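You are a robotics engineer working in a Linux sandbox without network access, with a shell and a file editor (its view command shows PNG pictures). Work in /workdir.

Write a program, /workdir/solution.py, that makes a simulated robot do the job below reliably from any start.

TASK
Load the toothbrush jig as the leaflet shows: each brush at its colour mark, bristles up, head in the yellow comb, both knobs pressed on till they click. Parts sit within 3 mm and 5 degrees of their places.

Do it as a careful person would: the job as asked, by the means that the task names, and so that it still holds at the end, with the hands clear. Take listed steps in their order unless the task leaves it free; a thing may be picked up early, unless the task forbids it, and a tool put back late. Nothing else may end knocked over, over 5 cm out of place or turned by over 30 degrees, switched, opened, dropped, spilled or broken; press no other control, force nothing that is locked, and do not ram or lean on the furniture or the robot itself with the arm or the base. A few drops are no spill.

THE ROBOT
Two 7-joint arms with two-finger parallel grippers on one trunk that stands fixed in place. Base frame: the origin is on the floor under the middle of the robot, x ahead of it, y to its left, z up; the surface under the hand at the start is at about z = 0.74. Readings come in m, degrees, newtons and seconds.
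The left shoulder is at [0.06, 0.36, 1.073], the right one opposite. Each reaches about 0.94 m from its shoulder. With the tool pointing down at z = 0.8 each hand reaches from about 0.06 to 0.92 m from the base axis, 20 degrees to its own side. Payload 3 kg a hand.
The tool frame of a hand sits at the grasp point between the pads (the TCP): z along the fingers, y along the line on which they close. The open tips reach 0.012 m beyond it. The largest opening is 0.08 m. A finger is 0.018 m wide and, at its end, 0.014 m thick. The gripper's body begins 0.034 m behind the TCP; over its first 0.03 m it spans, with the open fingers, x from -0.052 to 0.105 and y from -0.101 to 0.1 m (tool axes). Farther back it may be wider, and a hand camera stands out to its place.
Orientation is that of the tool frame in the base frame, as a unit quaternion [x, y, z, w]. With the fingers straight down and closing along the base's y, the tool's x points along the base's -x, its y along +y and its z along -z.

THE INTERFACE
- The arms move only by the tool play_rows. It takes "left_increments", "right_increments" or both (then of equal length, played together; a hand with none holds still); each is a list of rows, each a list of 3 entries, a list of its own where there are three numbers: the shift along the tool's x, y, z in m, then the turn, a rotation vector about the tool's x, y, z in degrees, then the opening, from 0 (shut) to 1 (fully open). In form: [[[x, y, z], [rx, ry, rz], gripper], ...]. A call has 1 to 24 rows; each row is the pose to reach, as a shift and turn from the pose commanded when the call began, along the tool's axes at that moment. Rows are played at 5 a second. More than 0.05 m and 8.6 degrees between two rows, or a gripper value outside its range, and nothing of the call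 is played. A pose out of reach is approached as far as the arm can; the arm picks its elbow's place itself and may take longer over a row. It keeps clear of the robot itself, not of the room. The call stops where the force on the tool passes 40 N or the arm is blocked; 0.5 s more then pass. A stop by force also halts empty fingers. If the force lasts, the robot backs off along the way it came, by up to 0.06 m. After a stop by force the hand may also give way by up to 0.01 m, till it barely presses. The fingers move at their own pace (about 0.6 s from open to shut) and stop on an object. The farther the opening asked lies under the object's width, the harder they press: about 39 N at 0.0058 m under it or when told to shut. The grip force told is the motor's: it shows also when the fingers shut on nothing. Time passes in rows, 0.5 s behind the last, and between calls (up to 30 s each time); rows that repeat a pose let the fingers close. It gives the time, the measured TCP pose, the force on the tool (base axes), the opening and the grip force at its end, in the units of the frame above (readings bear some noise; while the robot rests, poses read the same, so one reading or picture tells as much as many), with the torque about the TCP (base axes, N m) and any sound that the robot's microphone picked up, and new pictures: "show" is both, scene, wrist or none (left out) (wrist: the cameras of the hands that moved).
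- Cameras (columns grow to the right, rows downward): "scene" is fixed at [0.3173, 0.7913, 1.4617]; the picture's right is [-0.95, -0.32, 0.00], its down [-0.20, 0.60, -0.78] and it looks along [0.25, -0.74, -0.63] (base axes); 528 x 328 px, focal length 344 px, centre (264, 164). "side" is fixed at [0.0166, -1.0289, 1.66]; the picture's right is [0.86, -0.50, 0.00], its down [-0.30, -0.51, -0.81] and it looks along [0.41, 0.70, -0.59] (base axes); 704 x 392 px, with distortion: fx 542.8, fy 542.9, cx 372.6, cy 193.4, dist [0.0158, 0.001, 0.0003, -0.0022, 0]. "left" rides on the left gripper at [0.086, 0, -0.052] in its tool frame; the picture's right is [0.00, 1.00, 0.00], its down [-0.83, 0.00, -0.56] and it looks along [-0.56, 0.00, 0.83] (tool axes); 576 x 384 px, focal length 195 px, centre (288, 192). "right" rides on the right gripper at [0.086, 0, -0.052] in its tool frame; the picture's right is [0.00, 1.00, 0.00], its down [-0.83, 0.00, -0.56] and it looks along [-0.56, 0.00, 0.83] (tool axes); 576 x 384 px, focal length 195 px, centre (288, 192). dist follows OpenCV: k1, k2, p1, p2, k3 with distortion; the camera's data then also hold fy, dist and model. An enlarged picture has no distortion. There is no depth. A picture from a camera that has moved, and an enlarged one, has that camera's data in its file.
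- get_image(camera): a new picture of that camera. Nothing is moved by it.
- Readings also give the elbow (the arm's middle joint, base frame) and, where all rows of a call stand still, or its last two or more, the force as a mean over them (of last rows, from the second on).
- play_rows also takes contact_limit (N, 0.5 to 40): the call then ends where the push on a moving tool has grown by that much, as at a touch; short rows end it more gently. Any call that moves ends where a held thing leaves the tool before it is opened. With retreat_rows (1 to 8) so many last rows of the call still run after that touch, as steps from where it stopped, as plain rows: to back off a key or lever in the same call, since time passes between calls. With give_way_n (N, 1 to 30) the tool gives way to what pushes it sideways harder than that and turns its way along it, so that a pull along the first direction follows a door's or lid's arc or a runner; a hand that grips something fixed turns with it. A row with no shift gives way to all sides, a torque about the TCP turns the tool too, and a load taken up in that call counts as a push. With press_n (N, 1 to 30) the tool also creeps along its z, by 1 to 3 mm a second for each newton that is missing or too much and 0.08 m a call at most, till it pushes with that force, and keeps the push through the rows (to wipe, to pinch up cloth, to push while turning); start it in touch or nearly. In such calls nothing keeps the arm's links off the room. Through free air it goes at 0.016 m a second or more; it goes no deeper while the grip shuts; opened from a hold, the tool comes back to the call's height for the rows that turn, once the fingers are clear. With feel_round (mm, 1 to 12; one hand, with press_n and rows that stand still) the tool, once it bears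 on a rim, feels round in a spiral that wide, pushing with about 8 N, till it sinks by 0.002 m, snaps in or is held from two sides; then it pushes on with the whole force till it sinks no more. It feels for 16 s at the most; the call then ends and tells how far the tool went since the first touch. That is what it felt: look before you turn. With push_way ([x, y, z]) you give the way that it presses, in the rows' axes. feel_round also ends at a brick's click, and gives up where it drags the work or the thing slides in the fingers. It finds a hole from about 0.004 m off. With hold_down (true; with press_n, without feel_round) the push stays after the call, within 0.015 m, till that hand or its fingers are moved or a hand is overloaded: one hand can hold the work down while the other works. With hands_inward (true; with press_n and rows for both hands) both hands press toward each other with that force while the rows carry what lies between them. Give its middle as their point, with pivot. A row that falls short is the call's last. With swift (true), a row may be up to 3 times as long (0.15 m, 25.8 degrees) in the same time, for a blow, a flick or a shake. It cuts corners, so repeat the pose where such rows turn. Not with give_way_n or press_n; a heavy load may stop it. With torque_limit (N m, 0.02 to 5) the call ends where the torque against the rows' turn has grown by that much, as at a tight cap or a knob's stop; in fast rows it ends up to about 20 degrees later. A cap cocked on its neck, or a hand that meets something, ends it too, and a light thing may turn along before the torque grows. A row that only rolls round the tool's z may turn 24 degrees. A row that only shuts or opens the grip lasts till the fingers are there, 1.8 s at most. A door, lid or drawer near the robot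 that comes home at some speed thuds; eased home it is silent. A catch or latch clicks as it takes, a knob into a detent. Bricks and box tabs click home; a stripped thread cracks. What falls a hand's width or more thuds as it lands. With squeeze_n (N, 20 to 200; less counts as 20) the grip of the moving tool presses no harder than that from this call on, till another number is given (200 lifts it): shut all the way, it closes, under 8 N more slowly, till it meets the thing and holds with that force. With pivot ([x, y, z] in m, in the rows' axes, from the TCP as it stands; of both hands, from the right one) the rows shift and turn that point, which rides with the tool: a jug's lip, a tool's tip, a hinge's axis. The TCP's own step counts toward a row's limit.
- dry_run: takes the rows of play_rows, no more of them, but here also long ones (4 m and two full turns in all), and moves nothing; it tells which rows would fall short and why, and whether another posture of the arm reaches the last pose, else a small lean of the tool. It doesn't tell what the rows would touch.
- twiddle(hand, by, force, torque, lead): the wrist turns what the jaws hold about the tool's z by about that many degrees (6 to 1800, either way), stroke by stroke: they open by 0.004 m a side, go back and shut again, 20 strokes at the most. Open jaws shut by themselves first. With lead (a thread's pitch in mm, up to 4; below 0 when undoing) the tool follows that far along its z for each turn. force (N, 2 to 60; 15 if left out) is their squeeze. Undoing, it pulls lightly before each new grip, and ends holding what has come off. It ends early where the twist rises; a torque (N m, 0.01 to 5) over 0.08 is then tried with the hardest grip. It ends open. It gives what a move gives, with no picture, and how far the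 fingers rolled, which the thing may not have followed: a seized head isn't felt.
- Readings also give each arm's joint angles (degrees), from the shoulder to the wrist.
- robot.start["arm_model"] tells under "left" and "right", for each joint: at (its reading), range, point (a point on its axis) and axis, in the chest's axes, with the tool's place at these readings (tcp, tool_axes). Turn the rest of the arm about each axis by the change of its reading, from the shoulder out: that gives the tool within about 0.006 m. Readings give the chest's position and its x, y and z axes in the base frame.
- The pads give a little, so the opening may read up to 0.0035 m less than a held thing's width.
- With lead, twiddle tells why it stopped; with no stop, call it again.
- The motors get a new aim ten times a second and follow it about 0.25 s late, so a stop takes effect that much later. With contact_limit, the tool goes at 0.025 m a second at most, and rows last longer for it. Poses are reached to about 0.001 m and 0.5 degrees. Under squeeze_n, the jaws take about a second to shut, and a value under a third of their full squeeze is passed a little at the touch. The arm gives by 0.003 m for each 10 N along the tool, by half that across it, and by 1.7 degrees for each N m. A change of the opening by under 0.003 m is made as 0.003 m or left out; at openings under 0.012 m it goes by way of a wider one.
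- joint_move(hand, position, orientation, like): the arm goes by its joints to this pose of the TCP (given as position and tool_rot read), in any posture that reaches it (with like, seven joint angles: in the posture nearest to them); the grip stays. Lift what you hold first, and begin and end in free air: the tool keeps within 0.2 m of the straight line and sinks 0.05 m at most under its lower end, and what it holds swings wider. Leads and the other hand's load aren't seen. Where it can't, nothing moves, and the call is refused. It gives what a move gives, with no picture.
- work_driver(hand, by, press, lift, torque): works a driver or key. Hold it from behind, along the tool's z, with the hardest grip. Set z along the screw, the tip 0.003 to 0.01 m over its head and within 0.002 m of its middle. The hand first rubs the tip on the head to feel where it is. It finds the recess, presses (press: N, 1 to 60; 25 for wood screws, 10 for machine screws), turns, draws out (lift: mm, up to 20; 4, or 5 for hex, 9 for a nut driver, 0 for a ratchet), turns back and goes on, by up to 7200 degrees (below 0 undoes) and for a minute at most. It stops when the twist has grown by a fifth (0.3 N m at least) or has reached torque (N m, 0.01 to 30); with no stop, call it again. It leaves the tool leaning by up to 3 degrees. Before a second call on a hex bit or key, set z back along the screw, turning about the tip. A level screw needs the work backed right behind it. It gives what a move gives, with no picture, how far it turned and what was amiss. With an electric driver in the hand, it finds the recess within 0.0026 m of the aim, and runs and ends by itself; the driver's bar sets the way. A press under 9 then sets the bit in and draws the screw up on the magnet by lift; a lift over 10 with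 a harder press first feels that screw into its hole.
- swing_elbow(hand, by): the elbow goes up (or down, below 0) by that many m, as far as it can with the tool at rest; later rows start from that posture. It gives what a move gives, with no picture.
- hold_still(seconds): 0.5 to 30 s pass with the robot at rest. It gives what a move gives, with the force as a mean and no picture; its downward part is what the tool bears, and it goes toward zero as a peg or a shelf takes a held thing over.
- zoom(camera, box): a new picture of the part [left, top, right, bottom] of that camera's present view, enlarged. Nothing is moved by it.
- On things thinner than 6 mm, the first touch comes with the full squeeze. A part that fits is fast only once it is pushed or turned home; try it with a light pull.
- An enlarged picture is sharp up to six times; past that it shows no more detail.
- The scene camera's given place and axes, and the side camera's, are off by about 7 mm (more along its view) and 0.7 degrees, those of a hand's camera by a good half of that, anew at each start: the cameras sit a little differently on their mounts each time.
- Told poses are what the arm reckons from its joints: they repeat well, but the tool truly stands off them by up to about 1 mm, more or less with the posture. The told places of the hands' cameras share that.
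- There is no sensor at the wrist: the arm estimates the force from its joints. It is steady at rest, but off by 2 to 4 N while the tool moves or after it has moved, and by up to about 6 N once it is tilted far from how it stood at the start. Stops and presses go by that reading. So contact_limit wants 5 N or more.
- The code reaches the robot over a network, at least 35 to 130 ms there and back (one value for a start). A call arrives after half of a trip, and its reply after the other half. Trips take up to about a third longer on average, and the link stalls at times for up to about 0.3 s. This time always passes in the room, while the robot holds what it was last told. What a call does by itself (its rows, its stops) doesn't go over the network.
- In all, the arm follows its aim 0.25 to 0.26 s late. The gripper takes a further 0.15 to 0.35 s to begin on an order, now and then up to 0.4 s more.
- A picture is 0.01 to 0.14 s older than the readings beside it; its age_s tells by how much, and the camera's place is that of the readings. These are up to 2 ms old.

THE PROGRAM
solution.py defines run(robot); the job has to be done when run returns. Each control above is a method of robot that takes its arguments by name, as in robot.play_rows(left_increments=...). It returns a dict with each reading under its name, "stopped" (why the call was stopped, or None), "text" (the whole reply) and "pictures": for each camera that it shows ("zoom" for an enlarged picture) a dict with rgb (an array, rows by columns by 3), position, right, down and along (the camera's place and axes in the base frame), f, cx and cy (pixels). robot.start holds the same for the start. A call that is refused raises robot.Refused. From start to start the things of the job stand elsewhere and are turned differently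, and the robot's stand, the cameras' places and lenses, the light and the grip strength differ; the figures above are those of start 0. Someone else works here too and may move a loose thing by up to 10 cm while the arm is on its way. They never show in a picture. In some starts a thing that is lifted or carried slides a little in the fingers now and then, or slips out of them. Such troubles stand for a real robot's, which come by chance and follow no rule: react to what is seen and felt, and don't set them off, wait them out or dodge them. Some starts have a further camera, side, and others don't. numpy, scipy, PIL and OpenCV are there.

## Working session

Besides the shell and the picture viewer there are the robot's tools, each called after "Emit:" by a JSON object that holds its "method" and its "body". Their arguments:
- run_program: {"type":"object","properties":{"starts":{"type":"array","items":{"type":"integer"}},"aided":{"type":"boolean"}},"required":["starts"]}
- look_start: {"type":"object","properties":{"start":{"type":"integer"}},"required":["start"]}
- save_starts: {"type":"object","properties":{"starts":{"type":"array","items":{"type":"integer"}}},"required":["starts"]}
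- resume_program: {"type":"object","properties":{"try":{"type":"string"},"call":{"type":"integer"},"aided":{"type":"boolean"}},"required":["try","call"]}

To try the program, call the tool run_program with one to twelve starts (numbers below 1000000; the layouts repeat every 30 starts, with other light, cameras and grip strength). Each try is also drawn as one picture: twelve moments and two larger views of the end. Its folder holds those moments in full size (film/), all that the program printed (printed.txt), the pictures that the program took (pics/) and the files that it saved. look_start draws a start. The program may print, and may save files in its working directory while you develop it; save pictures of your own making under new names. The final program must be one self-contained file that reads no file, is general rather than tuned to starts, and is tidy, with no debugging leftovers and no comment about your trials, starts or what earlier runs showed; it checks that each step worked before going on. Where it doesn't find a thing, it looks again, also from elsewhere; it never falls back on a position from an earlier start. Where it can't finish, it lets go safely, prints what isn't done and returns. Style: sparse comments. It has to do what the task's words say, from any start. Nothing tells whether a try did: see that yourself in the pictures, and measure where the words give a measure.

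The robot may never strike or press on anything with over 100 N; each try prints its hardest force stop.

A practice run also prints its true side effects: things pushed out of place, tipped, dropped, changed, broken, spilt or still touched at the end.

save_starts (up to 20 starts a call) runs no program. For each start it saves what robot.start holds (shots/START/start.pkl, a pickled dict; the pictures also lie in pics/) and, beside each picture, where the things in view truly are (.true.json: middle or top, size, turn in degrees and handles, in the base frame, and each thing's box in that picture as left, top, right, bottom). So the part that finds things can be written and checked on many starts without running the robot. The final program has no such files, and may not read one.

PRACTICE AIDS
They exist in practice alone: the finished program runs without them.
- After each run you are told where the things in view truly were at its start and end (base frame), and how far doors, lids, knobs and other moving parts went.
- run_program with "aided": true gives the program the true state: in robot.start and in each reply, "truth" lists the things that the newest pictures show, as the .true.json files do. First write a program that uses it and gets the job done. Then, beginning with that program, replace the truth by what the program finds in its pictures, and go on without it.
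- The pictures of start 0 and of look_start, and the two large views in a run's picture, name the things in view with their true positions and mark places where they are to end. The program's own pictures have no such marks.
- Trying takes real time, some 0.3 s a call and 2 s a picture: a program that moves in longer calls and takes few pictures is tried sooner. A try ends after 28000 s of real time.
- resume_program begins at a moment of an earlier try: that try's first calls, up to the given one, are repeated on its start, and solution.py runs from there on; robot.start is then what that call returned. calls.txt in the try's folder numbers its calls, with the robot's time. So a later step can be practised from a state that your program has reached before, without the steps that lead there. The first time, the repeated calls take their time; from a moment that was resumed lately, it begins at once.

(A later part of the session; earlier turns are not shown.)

```bash
cd /workdir/dev && cat p2_shapes.py && cat p3_vision.py
```

```text
# ---------------------------------------------------------------- shapes
# Sizes are given in mm, as are the places on the jig.
# An outline is a list of (shade, convex pieces); the shade is what sets it off in a picture.

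PLATE = 10 * MM
SLOTS = [29 * (4.5 - i) for i in range(10)]
MARK_X, POST_X, POST_Y = -110.5, 5.5, 166
COMB_X = {"yellow": 48.5, "blue": -48.5}
COMB_FLOOR, SOCKET_TOP, SHOULDER, PIN_TOP = 16, 7.6, 29, 52.5


def socket(x, side):
    return [block((x - 12.4, x + 12.4), (156.7 * side, 161.8 * side), (0, SOCKET_TOP))] + [
        block((x + 7.6 * s, x + 12.4 * s), (140.2 * side, 156.7 * side), (0, SOCKET_TOP)) for s in (1, -1)]


def mark(y, inset=0):
    return block((MARK_X - 6.9 + inset, MARK_X + 6.9 - inset), (y - 10.4 + inset, y + 10.4 - inset), (0,))


SOCKETS = [piece for x in COMB_X.values() for side in (1, -1) for piece in socket(x, side)]
WALLS = [block(x, (-146, 146), (0, 25)) for x in ((-102.5, -96.5), (97, 103))]
POSTS = [block((POST_X - r, POST_X + r), (y - r, y + r), (0, top))
         for y in (POST_Y, -POST_Y) for r, top in ((8, SHOULDER), (3, PIN_TOP))]
BASE = [block((-120, 105), (-179, 179), (-10, 0)), block((-12, 12), (-200, 200), (-10, -4))]
JIG_SOLID = BASE + WALLS + POSTS + SOCKETS
PLATE_RIM = [block(x, y, (0,)) for x in spans(-120, 105, 4) for y in spans(-179, 179, 6)]


def comb_outline(colour, slot, halo):
    """A bright colour spreads beyond its edges by the halo."""
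    sides = [-156] + [y + s * slot / 2 for y in SLOTS[::-1] for s in (-1, 1)] + [156]
    teeth, across = list(zip(sides[::2], sides[1::2])), (-7 - halo, 7 + halo)
    body = [block(x, across, (0, COMB_FLOOR + halo)) for x in spans(-156, 156, 12)]
    body += [np.vstack([block((a - halo / 2, b + halo / 2), across, (COMB_FLOOR, 22 + halo)),
                        block((a + 1.6 - halo / 2, b - 1.6 + halo / 2), across, (26 + halo,))]) for a, b in teeth]
    return [(colour, body), ("lit " + colour, [block((a + 1.6, b - 1.6), (-7, 7), (26,)) for a, b in teeth])]


def brush_pieces():
    """The brush from tail to head; a section is its place, half width, bottom and top."""
    sections = [(-94.4, 2.5, 1.6, 8.3), (-91.5, 4.7, 1.4, 9.3), (-87.2, 5.1, 5.2, 9.6), (-82, 5.8, 0, 10.5),
                (-70, 6.7, -0.5, 11.6), (-50, 7.2, -0.4, 11.8), (-25, 6.8, -0.4, 12), (-5, 6, -0.4, 11.4),
                (12, 6.5, -0.4, 11.5), (27, 4.7, 1.1, 10.3), (42, 3.6, 2, 7.7), (55, 3.1, 1.8, 6.6), (64, 4.7, 1, 7.5),
                (76, 6.8, 0.6, 6.2), (87, 5.9, 1.4, 6.4), (92, 3.7, 2.4, 6), (94.1, 1.3, 2.9, 4.4)]
    cos, sin = (1.035 * f(np.radians(np.arange(15, 360, 30))) for f in (np.cos, np.sin))
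    rings = [np.column_stack([np.full(12, x), half * cos, (high + low + (high - low) * sin) / 2])
             for x, half, low, high in sections]
    return [np.vstack(pair) * MM for pair in zip(rings, rings[1:])]


BRUSH_CAP, BRUSH_BODY = np.vstack(brush_pieces()[:2]), brush_pieces()[2:]
BRUSH_PADS = [disc(-8.2, 0, 11.2, 9.3, 3.9), disc(15.9, 0, 11.1, 10.8, 5.8)]
BRISTLES = np.vstack([disc(77.9, 0, z, 13.2, 5.3, 12) for z in (5, 17.8)])


class Kind:
    """A sort of part, lying in one way. The pads grip it up to its flank; turns leave it looking the same."""

    def __init__(self, sort, colour, outline, solid, width, flank, turns):
        self.sort, self.colour, self.name = sort, colour, f"{colour} {sort}"
        self.outline, self.solid, self.turns = outline, solid, turns
        self.width, self.flank = width * MM, flank * MM
        self.boxes, self.corners = Boxes([(pose(), solid)]), np.vstack(solid)
        self.half, _, self.top = self.corners.max(0)
        self.back = solid[0][:, 2].max()
        self.upright, self.stance, self.stances, self.righted = self, pose(), [self], None

    def turned(self, turn):
        S = turn @ pose(z=-self.back / 2)
        S = raised(S, -apply(S, self.corners)[:, 2].min())
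        outline = [(shade, [apply(S, p) for p in pieces if np.ptp(p[:, 2])]) for shade, pieces in self.outline]
        solid = [apply(S, piece) for piece in self.solid]
        _, width, height = np.ptp(solid[0], axis=0) / MM
        kind = Kind(self.sort, self.colour, outline, solid, width, 0.5 * height + 3, (0,))
        kind.upright, kind.stance = self.upright, S @ self.stance
        return kind

    def tumble(self, turn, righted):
        """Adds a way to lie after a fall; a quarter turn leads from it to the righted one."""
        self.stances.append(self.turned(turn))
        self.stances[-1].righted = righted
        return self.stances[-1]


def brush_kind(colour):
    outline = [(colour, BRUSH_BODY + [BRISTLES]), ("not " + colour, BRUSH_PADS)]
    if colour == "white":
        outline = [("light", BRUSH_BODY[:10]), ("blue", BRUSH_PADS + [BRUSH_CAP, BRISTLES])]
    solid = [block((-94, 30), (-7, 7), (0, 11)), block((30, 62), (-4.5, 4.5), (0, 9)),
             block((62, 94), (-6.5, 6.5), (0, 18))]
    kind = Kind("brush", colour, outline, solid, 13, 8, (0,))
    sides = [kind.tumble(pose(roll=roll), kind) for roll in (90, -90)]
    kind.tumble(pose(pitch=-2.5, roll=180), sides[0])
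    return kind


def comb_kind(colour, slot, halo):
    solid = [block((-156, 156), (-7, 7), (0, 26))]
    kind = Kind("comb", colour, comb_outline(colour, slot, halo), solid, 14, 24, (0, 180))
    kind.tumble(pose(roll=180), kind.tumble(pose(roll=90), kind))
    return kind


BRUSHES = {colour: brush_kind(colour) for colour in ("green", "pink", "orange", "white")}
SEATED_BRUSH = [block((-94, 62), (-5, 5), (0, 11)), block((62, 94), (-6.5, 6.5), (0, 14))]  # it yields a little
COMBS = {"blue": comb_kind("blue", 15.9, 0.1), "yellow": comb_kind("yellow", 8.7, 0.65)}
BAR = Kind("bar", "red", [("red", [block(x, (-9, 9), (0, 10)) for x in spans(-178, 178, 12)]),
                          ("not lit red", [disc(x, 0, 10, 3.6) for x in (POST_Y, -POST_Y)])],
           [block((-178, 178), (-9, 9), (0, 10))], 18, 10, (0, 180))
BAR.tumble(pose(roll=90), BAR)
KNOB = Kind("knob", "brass",
            [("brass", [np.vstack([disc(0, 0, z, r, n=24) for z, r in ((0, 9), (16.5, 9), (18, 7.7))])])],
            [block((-9, 9), (-9, 9), (0, 18))], 18, 16, range(0, 360, 30))
LYING_KNOB = KNOB.tumble(pose(pitch=90), KNOB)
UPTURNED_KNOB = KNOB.tumble(pose(pitch=180), LYING_KNOB)
AROUND_KNOB = [disc(22 * np.cos(a), 22 * np.sin(a), 0, 4) for a in np.arange(12) * np.pi / 6]
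LEAFLET_LEAN = pose(pitch=30)
LEAFLET = [block((0, 30), (-212, 212), (-10, 310))]
LEAFLET_FACE = [apply(LEAFLET_LEAN, block((0,), y, z)) for y in spans(-210, 210, 6) for z in spans(0, 240, 4)]


def finger_pieces(gap):
    """Both fingers in the tool frame."""
    h = gap / MM / 2
    steps = (((-9, 9), 0, 14.5, (-5, 12)), ((-10, 10), 7, 20, (-13, -5)), ((-10.5, 10.5), 10, 26, (-34, -13)))
    return [block(x, (s * (h + a), s * (h + b)), z) for s in (1, -1) for x, a, b, z in steps]


PALM = [block((-24, 24), (-102, 102), (-60, -34))]
BODY = [(pose(), PALM + [block((-32, 32), (-103, 103), (-125, -60)), block((-53, -24), (-19, 19), (-82, -41)),
                         block((-90, 90), (-90, 90), (-230, -125))]),
        (pose(94 * MM, 0, -65 * MM, pitch=-34), [block((-15, 15), (-15, 15), (-15, 15))])]
HAND_BODY = Boxes(BODY)
WHOLE_HAND = Boxes(BODY + [(pose(), finger_pieces(0.03))])


# ---------------------------------------------------------------- vision

HUES = {"red": (0, 14), "orange": (27, 12), "brass": (38, 14), "yellow": (51, 11),
        "green": (135, 35), "blue": (226, 28), "pink": (328, 20)}


class View:
    """A picture of a hand camera."""

    def __init__(self, picture, hand):
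        self.hand, self.tool, self.gap = hand, hand.tool.copy(), hand.gap
        self.rgb = picture["rgb"]
        self.f, self.centre = picture["f"], np.array([picture["cx"], picture["cy"]]) - 0.5
        self.size = np.array(self.rgb.shape[1::-1])
        self.told = self.tool @ hand.camera
        self.shades, self.own = {}, [(self.tool, finger_pieces(self.gap) + PALM)]

    @property
    def frame(self):
        return self.told @ self.hand.mount

    def project(self, points, frame=None):
        """Pixels and depths."""
        frame = self.frame if frame is None else frame
        p = (points - frame[:3, 3]) @ frame[:3, :3]
        return self.centre + self.f * p[..., :2] / np.maximum(p[..., 2:], 1e-4), p[..., 2]

    def shows(self, points, obstacles=None, border=2):
        pixels, depth = self.project(points)
        seen = (depth > 0.02) & ((pixels > border) & (pixels < self.size - 1 - border)).all(-1)
        eye = self.frame[:3, 3]
        seen[seen] = ~Boxes(self.own).hide(eye, points[seen], self.hand.doubt)
        if obstacles is not None:
            seen[seen] = ~obstacles.hide(eye, points[seen], 0.5 * MM)
        return seen

    def shade(self, name):
        """How strongly each pixel shows a colour, or how light or dark it is."""
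        if name not in self.shades:
            rgb = cv2.GaussianBlur(self.rgb.astype(np.float32), (0, 0), 0.6) * self.hand.gains
            if name.startswith("not "):
                value = -self.shade(name[4:])
            elif name == "light":
                value = 1.5 * np.sqrt(rgb.min(2) / 255)
            elif name == "white":
                ridge = cv2.morphologyEx(self.shade("light"), cv2.MORPH_TOPHAT, np.ones((int(self.f / 8),) * 2))
                tint = np.max([self.shade(colour) for colour in HUES], 0)
                value = np.maximum(2 * ridge * (tint < 0.15), 1.5 * self.shade("blue"))
            elif name.startswith("lit "):
                value = self.shade(name[4:]) * rgb.max(2) / 100
            else:
                hue, width = HUES[name]
                off = np.abs(wrap(cv2.cvtColor(rgb, cv2.COLOR_RGB2HSV)[..., 0], hue) - hue)
                value = np.ptp(rgb, axis=2) / (rgb.max(2) + 15) * np.clip(2 - off / width * 1.25, 0, 1)
            self.shades[name] = value.astype(np.float32)
        return self.shades[name]

    def single_out(self, colour, known):
        """Makes the shade "stray": the colour, wherever none of the known things accounts for it."""
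        stray = level(self.shade(colour), 0.1, 0.28)
        for pixels, depth in (self.project(apply(T, piece)) for T, pieces in known for piece in pieces):
            if depth.min() > 0.01:
                hull = cv2.convexHull(np.round(pixels).astype(np.int32))
                cv2.polylines(cv2.fillConvexPoly(stray, hull, 0), [hull], True, 0, 3)
        self.shades["stray"] = stray

    def sample(self, name, pixels):
        pixels = pixels.astype(np.float32)
        return cv2.remap(self.shade(name), pixels[..., 0], pixels[..., 1], cv2.INTER_LINEAR,
                         borderMode=cv2.BORDER_REPLICATE)

    def shade_at(self, name, points):
        return self.sample(name, self.project(points)[0][None])[0]

    def silhouette(self, T, pieces):
        """Points on the outline of the pieces, in their frame, and its outward normals in the picture."""
        covered = np.zeros(self.rgb.shape[:2], np.uint8)
        points, normals = [np.zeros((0, 3))], [np.zeros((0, 2))]
        camera = inv(T) @ self.frame
        for piece in pieces:
            pixels, depth = self.project(piece, camera)
            if depth.min() < 0.012 or (pixels.max(0) < 0).any() or (pixels.min(0) > self.size).any():
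                continue
            hull = cv2.convexHull(pixels.astype(np.float32), returnPoints=False)[:, 0]
            cv2.fillConvexPoly(covered, np.round(pixels[hull] * 8).astype(np.int32), 1, shift=3)
            for a, b in zip(hull, np.roll(hull, -1)):
                step = pixels[b] - pixels[a]
                length = norm(step)
                if length > 1:
                    n = int(np.clip(length / 5, 1, 12))
                    points.append(piece[a] + np.outer((np.arange(n) + 0.5) / n, piece[b] - piece[a]))
                    normals.append(np.tile([step[1] / length, -step[0] / length], (n, 1)))
        points, normals = np.vstack(points), np.vstack(normals)
        outside = self.project(points, camera)[0] + 2 * normals
        u, v = np.clip(np.round(outside), 0, self.size - 1).astype(int).T
        free = covered[v, u] == 0
        return points[free], normals[free]

    def edges(self, T, outline, reach, obstacles=None):
        """Pairs the outline with the edges within reach of it."""
        found = []
        for shade, pieces in outline:
            points, normals = self.silhouette(T, pieces)
            seen = self.shows(apply(T, points), obstacles, 4)
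            points, normals = points[seen], normals[seen]
            if not len(points):
                continue
            pixels, depth = self.project(apply(T, points))
            span = np.maximum(reach * self.f / depth, 2.5)
            steps = np.linspace(-1, 1, 25)
            line = pixels[:, None] + normals[:, None] * (span[:, None] * steps)[..., None]
            width = normals[:, None] * np.maximum(span / 10, 1.2)[:, None, None]
            aside = normals[:, None, ::-1] * [1, -1]
            drop = sum(self.sample(shade, line - width + k * aside) - self.sample(shade, line + width + k * aside)
                       for k in (-1, 0, 1)) / 3
            best = np.clip((drop * (1 - 0.4 * steps ** 2)).argmax(1), 1, 23)
            before, peak, after = (drop[np.arange(len(best)), best + k] for k in (-1, 0, 1))
            fine = np.clip((before - after) / (2 * np.minimum(before - 2 * peak + after, -1e-6)), -1, 1)
            place = (pixels * normals).sum(1) + span * (steps[best] + fine / 12)
            found.append((points, normals, place, depth / self.f, np.clip((peak - 0.03) / 0.09, 0, 1)))
        return Edges(self, found)


class Edges:
    def __init__(self, view, found):
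        self.view = view
        empty = (np.zeros((0, 3)), np.zeros((0, 2)), np.zeros(0), np.zeros(0), np.zeros(0))
        self.points, self.normals, self.place, self.pixel, self.strength = (
            np.concatenate(column) for column in zip(empty, *found))

    def misses(self, T, frame=None):
        """How far the outline at T lies from its edges."""
        pixels = self.view.project(apply(T, self.points), frame)[0]
        return ((pixels * self.normals).sum(1) - self.place) * self.pixel

    def residuals(self, T, reach, frame=None):
        noise = np.hypot(0.25 * reach, 0.4 * self.pixel)
        miss = self.misses(T, frame) / noise
        return np.sign(miss) * np.sqrt(np.log1p(miss ** 2) * self.strength)

    def agreeing(self, T):
        return (np.abs(self.misses(T)) < 0.7 * MM + 0.6 * self.pixel) & (self.strength > 0.3)


# What a fit may change: the shifts along x, y, z (0 to 2) and the turns about them (3 to 5).
ROUND, FLAT, SHIFTS, UPRIGHT, FREE = (0, 1), (0, 1, 5), (0, 1, 2, 5), (0, 1, 2, 4, 5), (0, 1, 2, 3, 4, 5)


def measurable(kind, freedom):
    """From over its middle the ends of the bar are out of sight."""
    return freedom[1:] if kind is BAR else freedom


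def fit(outline, T, views, freedom=FLAT, obstacles=None, reaches=(5, 2.5, 1.2)):
    """Moves an outline onto its edges; gives the pose and the share of the outline that agrees."""
< truncated lines 293-331 >
...stacles=None):
        self.views, self.obstacles, self.layers = views, obstacles, {}
        self.x, self.y = (np.arange(m - h, m + h, self.CELL) for m, h in zip(middle, half))

    def layer(self, z):
        """For each view, the pixels of the cells at this height and its rank in showing them."""
        if z not in self.layers:
            points = np.stack(np.meshgrid(self.x, self.y, [z], indexing="ij"), -1)[:, :, 0]
            merit = []
            for view in self.views:
                seen = view.shows(points.reshape(-1, 3), self.obstacles).reshape(points.shape[:2])
                ray = view.frame[:3, 3] - points
                merit.append(seen * view.f * ray[..., 2] ** 2 / norm(ray, axis=-1) ** 3)
            self.layers[z] = [(view.project(points)[0].astype(np.float32),
                               np.where(own > 0, sum(m > own for m in merit), 99).astype(np.int8))
                              for view, own in zip(self.views, merit)]
        return self.layers[z]

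    def shade(self, name, z, best=1):
        """The mean over the best views; not a number where none shows the cell."""
        layer = self.layer(z)
        count = sum(rank < best for _, rank in layer)
        total = sum(view.sample(name, pixels) * (rank < best) for view, (pixels, rank) in zip(self.views, layer))
        return np.where(count > 0, total / np.maximum(count, 1), np.nan).astype(np.float32)

    def search(self, terms, yaws, z, count, apart):
        """The best places for a pattern. A term is a map and the (weight, areas) that are summed over it."""
        best, best_yaw = None, np.zeros((len(self.x), len(self.y)))
        for yaw in yaws:
            score = sum(cv2.filter2D(flat, -1, self.kernel(areas, yaw), borderType=cv2.BORDER_REPLICATE)
                        for flat, areas in terms)
            best = score if best is None else np.maximum(best, score)
            best_yaw[score >= best] = yaw
        places = []
        for _ in range(count):
            i, j = np.unravel_index(best.argmax(), best.shape)
            places.append((best[i, j], pose(self.x[i], self.y[j], z, best_yaw[i, j])))
            offset = np.stack(np.meshgrid(self.x - self.x[i], self.y - self.y[j], indexing="ij"), -1)
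            local = np.abs(offset @ places[-1][1][:2, :2])
            best[(local < apart).all(-1)] = -1
        return places

    def kernel(self, areas, yaw):
        r = int(max(norm(piece[:, :2], axis=1).max() for _, pieces in areas for piece in pieces) / self.CELL) + 1
        kernel = np.zeros((2 * r + 1, 2 * r + 1), np.float32)
        for weight, pieces in areas:
            cover = np.zeros((6 * r + 3, 6 * r + 3), np.uint8)
            for piece in pieces:
                corners = apply(pose(yaw=yaw), piece)[:, 1::-1] * 3 / self.CELL + 3 * r + 1
                cv2.fillConvexPoly(cover, cv2.convexHull(np.round(corners * 8).astype(np.int32)), 255, shift=3)
            cover = cv2.resize(cover, kernel.shape, interpolation=cv2.INTER_AREA)
            kernel += cover / cover.sum() * weight
        return kernel


def level(flat, low, high, unseen=0.0):
    return np.nan_to_num(np.clip((flat - low) / (high - low), 0, 1), nan=unseen).astype(np.float32)


def spot_jig(views, z):
    """The light plate on its dark mat, with colour marks along its front."""
    top = TopView(views, (0.65, 0), (0.33, 0.55))
    light = top.shade("light", z)
    mat = np.nanpercentile(light, 20)
    colour = np.max([top.shade(c, z) for c in ("green", "pink", "orange")], 0)
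    rim = [block((-117, -108), (-176, 176), (0,))] + [block((-117, 100), (166 * s, 176 * s), (0,)) for s in (1, -1)]
    around = [block((-135, -124), (-185, 185), (0,))] + [block((-130, 100), (184 * s, 194 * s), (0,)) for s in (1, -1)]
    score, T = top.search([(level(light, mat * 1.1, mat * 1.35, 0.5), [(1.0, rim), (-1.0, around)]),
                           (level(colour, 0.1, 0.3), [(1.0, [mark(y, 2) for y in SLOTS])])],
                          np.arange(-30, 31, 2), z, 1, (0.1, 0.1))[0]
    return T if score > 0.7 else None


def read_marks(views, jig):
    """The colour of each mark, from left to right."""
    walls, colours = Boxes([(jig, WALLS)]), []
    for y in SLOTS:
        points = apply(jig, np.vstack([mark(y, 3), mark(y, 5)]))
        votes = {colour: [] for colour in ("green", "pink", "orange")}
        for view, colour in itertools.product(views, votes):
            seen = points[view.shows(points, walls)]
            if len(seen):
                votes[colour] += list(view.shade_at(colour, seen))
        strength = {colour: np.median(values) if values else 0 for colour, values in votes.items()}
        colour = max(strength, key=strength.get)
        colours.append(colour if strength[colour] > 0.15 else "white")
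    return colours


def jig_outline(marks):
    return [("not light", SOCKETS)] + [(colour, [mark(y) for c, y in zip(marks, SLOTS) if c == colour])
                                       for colour in sorted(set(marks) - {"white"})]


def calibrate(hand, views, jig, outline):
    """Finds how the camera truly sits on the hand, and the jig's pose, from views of the jig."""
    def moved(x):
        return hand.mount @ twist(x[:6] * MM * [1, 1, 1, 5, 5, 5]), jig @ twist(np.r_[x[6:9], 0, 0, x[9] * 5] * MM)

    def residuals(x):
        mount, T = moved(x)
        return np.concatenate([e.residuals(T, reach, e.view.told @ mount) for e in found] + [x * 0.1])

    found = []
    for view in views:
        rough, _ = fit(outline + [("light", PLATE_RIM)], jig, [view], FLAT, None, (14, 8, 4))
        rough, agreement = fit(outline, rough, [view], FREE, Boxes([(rough, WALLS + POSTS)]), (3, 1.5))
        if agreement > 0.6:
            found.append(view.edges(rough, outline, 1.5 * MM, Boxes([(rough, WALLS + POSTS)])))
    if len(found) < len(views) / 2:
        return jig, 0.0
    for reach in np.array((40, 10, 3, 1.5, 1.0)) * MM:
        hand.mount, jig = moved(least_squares(residuals, np.zeros(10), diff_step=1e-3, max_nfev=20).x)
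        if reach < 5 * MM:
            found = [view.edges(jig, outline, reach, Boxes([(jig, WALLS + POSTS)])) for view in views]
    return jig, np.concatenate([e.agreeing(jig) for e in found]).mean()


def flat_block(x, y):
    return block(x, y, (0,))


def pattern(top, kind, table):
    """The terms that score about 1 where a part of this kind lies."""
    z = table + 8 * MM
    if kind.sort == "brush":
        body = [flat_block((-85, -22), (-4, 4)), flat_block((30, 62), (-2, 2))]
        around = [flat_block((-90, 90), (11 * s, 15 * s)) for s in (1, -1)]
        beyond = [flat_block((99 * s, 110 * s), (-5, 5)) for s in (1, -1)]
        neck = [flat_block((38, 58), (6 * s, 9 * s)) for s in (1, -1)]
        pads = [flat_block((-14, -3), (-2, 2)), flat_block((9, 23), (-3, 3))]
        head = [flat_block((68, 88), (-4, 4))]
        if kind.colour != "white":
            flat = level(top.shade(kind.colour, z), 0.12, 0.35)
            return [(flat, [(0.8, body), (0.25, head), (-0.8, around), (-0.2, beyond), (-0.2, neck), (-0.4, pads)])]
        light = np.nan_to_num(top.shade("light", z))
        ridge = level(cv2.morphologyEx(light, cv2.MORPH_TOPHAT, np.ones((13, 13))), 0.03, 0.12)
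        blue = level(top.shade("blue", z), 0.08, 0.25)
        tinted = level(np.max([top.shade(c, z) for c in HUES], 0), 0.15, 0.3)
        return [(ridge, [(0.5, body), (-0.4, around), (-0.1, beyond)]), (tinted, [(-0.7, body)]),
                (blue, [(0.4, pads), (0.1, head), (0.1, [flat_block((-94, -89), (-3, 3))]), (-0.4, around)])]
    if kind is KNOB:
        flat = level(top.shade("brass", z, 3), 0.08, 0.25)
        return [(flat, [(1.0, [disc(0, 0, 0, 7.5)]), (-2.0, AROUND_KNOB)])]
    low, high = (top.shade(kind.colour, h) for h in (z - 5 * MM, z if kind is BAR else z + 7 * MM))
    flat = level(np.fmin(low, high), 0.12, 0.3, 0.5)
    end, side = kind.half / MM, kind.width / MM / 2
    return [(flat, [(1.0, [flat_block((-end, end), (2 - side, side - 2))]),
                    (-0.5, [flat_block((-end, end), ((side + 6) * s, (side + 12) * s)) for s in (1, -1)])])]


def settle(kind, T, views, obstacles):
    """The pose of a part that lies near T, and how well its outline agrees."""
    starts = [T]
    if kind.sort == "comb":
        starts += [T @ pose(x * MM) for x in (-10, 10, -20, 20)]
    fits = [fit(kind.outline, S, views, ROUND if kind is KNOB else FLAT, obstacles, (8, 4, 2, 1.2)) for S in starts]
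    return max(fits, key=lambda result: result[1])


def detect(top, kind, count, table, others):
    """The poses of up to so many parts of a kind, apart from the others."""
    yaws = [0] if kind is KNOB else np.arange(0, 360, 4) if kind.sort == "brush" else np.arange(0, 180, 1.5)
    apart = (kind.half * 1.2 + 5 * MM, kind.width)
    found, core = [], Boxes([(pose(), [block((-1, 1), (-1, 1), (4, 6))])])
    for score, T in top.search(pattern(top, kind, table), yaws, table, count + (6 if kind is KNOB else 1), apart):
        taken = Boxes(others + [(S, kind.solid) for S in found])
        if score > 0.6 and len(found) < count and taken.clearance(core, T) > (8 if kind is KNOB else 2) * MM:
            shown = [view for view in top.views if view.shows(apply(T, kind.corners)).any()]
            shown.sort(key=lambda view: norm(view.frame[:3, 3] - T[:3, 3]))
            T, agreement = settle(kind, T, shown[:2], top.obstacles)
            note(kind.name, round(score, 2), round(agreement, 2), show(T))
            if score + agreement > 1.15 and taken.clearance(core, T) > 0:
                found.append(T)
    return found


def strip(kind):
    """Weighted areas round the middle line of a part, whichever way it lies."""
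    if kind is KNOB:
        return [(1.0, [disc(0, 0, 0, 6)]), (-1.0, AROUND_KNOB)]
    end, side = kind.half / MM - 3, max(kind.back, kind.width) / MM / 2 + 7
    lengths = spans(-end, end, 12)
    return [(1.0, [flat_block(x, (-1.5, 1.5)) for x in lengths]),
            (-0.8, [flat_block(x, (side * s, (side + 5) * s)) for x in lengths for s in (1, -1)]),
            (-0.2, [flat_block(((end + 7) * s, (end + 15) * s), (-2, 2)) for s in (1, -1)])]


def rummage(kind, views, middle, half, table):
    """The likely places of a stray part."""
    top, places = TopView(views, middle, half), []
    for z in table + np.array((8, 35)) * MM:
        stray = np.nan_to_num(top.shade("stray", z))
        terms = [(stray, strip(kind))]
        if kind.colour == "white":
            ends = [flat_block((62 * s, 96 * s), (-10, 10)) for s in (1, -1)]
            terms = [(cv2.morphologyEx(stray, cv2.MORPH_OPEN, np.ones((3, 3))), strip(kind)),
                     (stray * level(top.shade("blue", z), 0.15, 0.3), [(3.0, ends)])]
        places += top.search(terms, [0] if kind is KNOB else np.arange(0, 180, 2), z, 8, (kind.half + 0.02, 0.03))
    places.sort(key=lambda place: place[1][2, 3] * 2 - place[0])
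    note("rummage", [(round(float(score), 2), show(T)[:4]) for score, T in places])
    return [T for score, T in places if score > 0.3]


def trace(kind, T, views):
    """The middle line of a stray part near T, at whatever height and slope."""
    areas = [(weight, np.vstack(pieces)) for weight, pieces in strip(kind)]
    points = np.vstack([corners for _, corners in areas])
    weights = np.concatenate([np.full(len(corners), weight / len(corners)) for weight, corners in areas])
    rng, mean = np.random.default_rng(0), np.zeros(6)
    spread = np.array((20, 15, 20, 0, 0, 0) if kind is KNOB else (20, 15, 20, 0, 150, 100)) * MM
    for _ in range(7):
        trials = mean + spread * rng.normal(size=(2000, 6))
        turns = Rotation.from_rotvec(trials[:, 3:]).as_matrix()
        placed = apply(T, points @ turns.transpose(0, 2, 1) + trials[:, None, :3])
        scores = sum(view.sample("stray", view.project(placed)[0]) @ weights for view in views)
        best = trials[np.argsort(-scores)[:40]]
        mean, spread = best.mean(0), 1.3 * best.std(0)
    return T @ twist(mean)


def tufted(stance, T, views):
    """How much of the bristles' colour shows where a brush at T would have them."""
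    points = apply(T @ stance.stance, disc(80, 0, 13, 9, 2))
    colour = "blue" if stance.colour == "white" else stance.colour
    return np.mean([level(view.shade_at(colour, points), 0.1, 0.25) for view in views])


def recognise(kind, line, views, table, obstacles):
    """The way in which a part lies along a line, its pose, and how sure that is."""
    results, reaches = [], (8, 4, 2, 1.2)
    ways = [(KNOB, 0)] + [(LYING_KNOB, yaw) for yaw in (0, 45, 90, 135)]
    for stance, yaw in ways if kind is KNOB else itertools.product(kind.stances, (0, 180)):
        outline = stance.outline[:1] if kind.sort == "comb" else stance.outline
        T = line @ pose(yaw=yaw) @ pose(z=-stance.back / 2)
        results.append((stance, *fit(outline, pose(*T[:2, 3], table, angles(T)[0]), views, FLAT, obstacles, reaches)))
        T, agreement = fit(outline, T, views, SHIFTS if kind is KNOB else FREE, obstacles, reaches)
        if apply(T, stance.corners)[:, 2].min() > table - 8 * MM:
            results.append((stance, T, agreement - 0.07))
    if kind.sort == "brush":
        results = [(stance, T, agreement + 0.25 * (tufted(stance, T, views) - 0.4)) for stance, T, agreement in results]
    results.sort(key=lambda result: -result[2])
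    note("recognise", [(kind.stances.index(k), round(float(a), 2), np.round(show(T)[2:]).tolist()) for k, T, a in results[:5]])
    stance, T, agreement = results[0]
    yaw, pitch, roll = angles(T)
    leaning = stance.turned(pose(roll=roll))
    T = T @ stance.stance @ inv(leaning.stance)
    if abs(roll) > 15:
        return leaning, T, agreement
    if abs(pitch) < 0.7 and T[2, 3] < table + 4.5 * MM:
        T = pose(*T[:2, 3], table, yaw)
    return stance, T, agreement


def hollow(T, view):
    """Whether the end of a knob that lies in the xy plane of T shows the bore."""
    bore, rim = (np.median(view.shade_at("lit brass", apply(T, disc(0, 0, 0, r)))) for r in (1.5, 6))
    note("hollow", bore, rim)
    return bore < 0.6 * rim


def spot_leaflet(views, jig):
    """The middle of the foot of the leaflet, which stands behind the jig."""
    table = jig[2, 3] - PLATE
    top = TopView(views, apply(jig, (0.27, 0, 0))[:2], (0.12, 0.5))
    light = top.shade("light", table, 3)
    usual = np.nanpercentile(light, 40, axis=1, keepdims=True)
    areas = [(1.0, [flat_block((2, 30), (-208, 208))]), (-1.0, [flat_block((-12, -2), (-208, 208))]),
             (-0.5, [flat_block((2, 15), (216 * s, 250 * s)) for s in (1, -1)])]
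    score, T = top.search([(level(light - usual, 0.06, 0.16), areas)], angles(jig)[0] + np.arange(-10, 11), table, 1,
                          (0.1, 0.1))[0]
    T, _ = fit([("light", LEAFLET_FACE)], T, views, FLAT, Boxes([(jig, WALLS + POSTS)]), (15, 8, 4, 2))
    note("leaflet", score, show(T))
    return T if score > 0.3 else None
```

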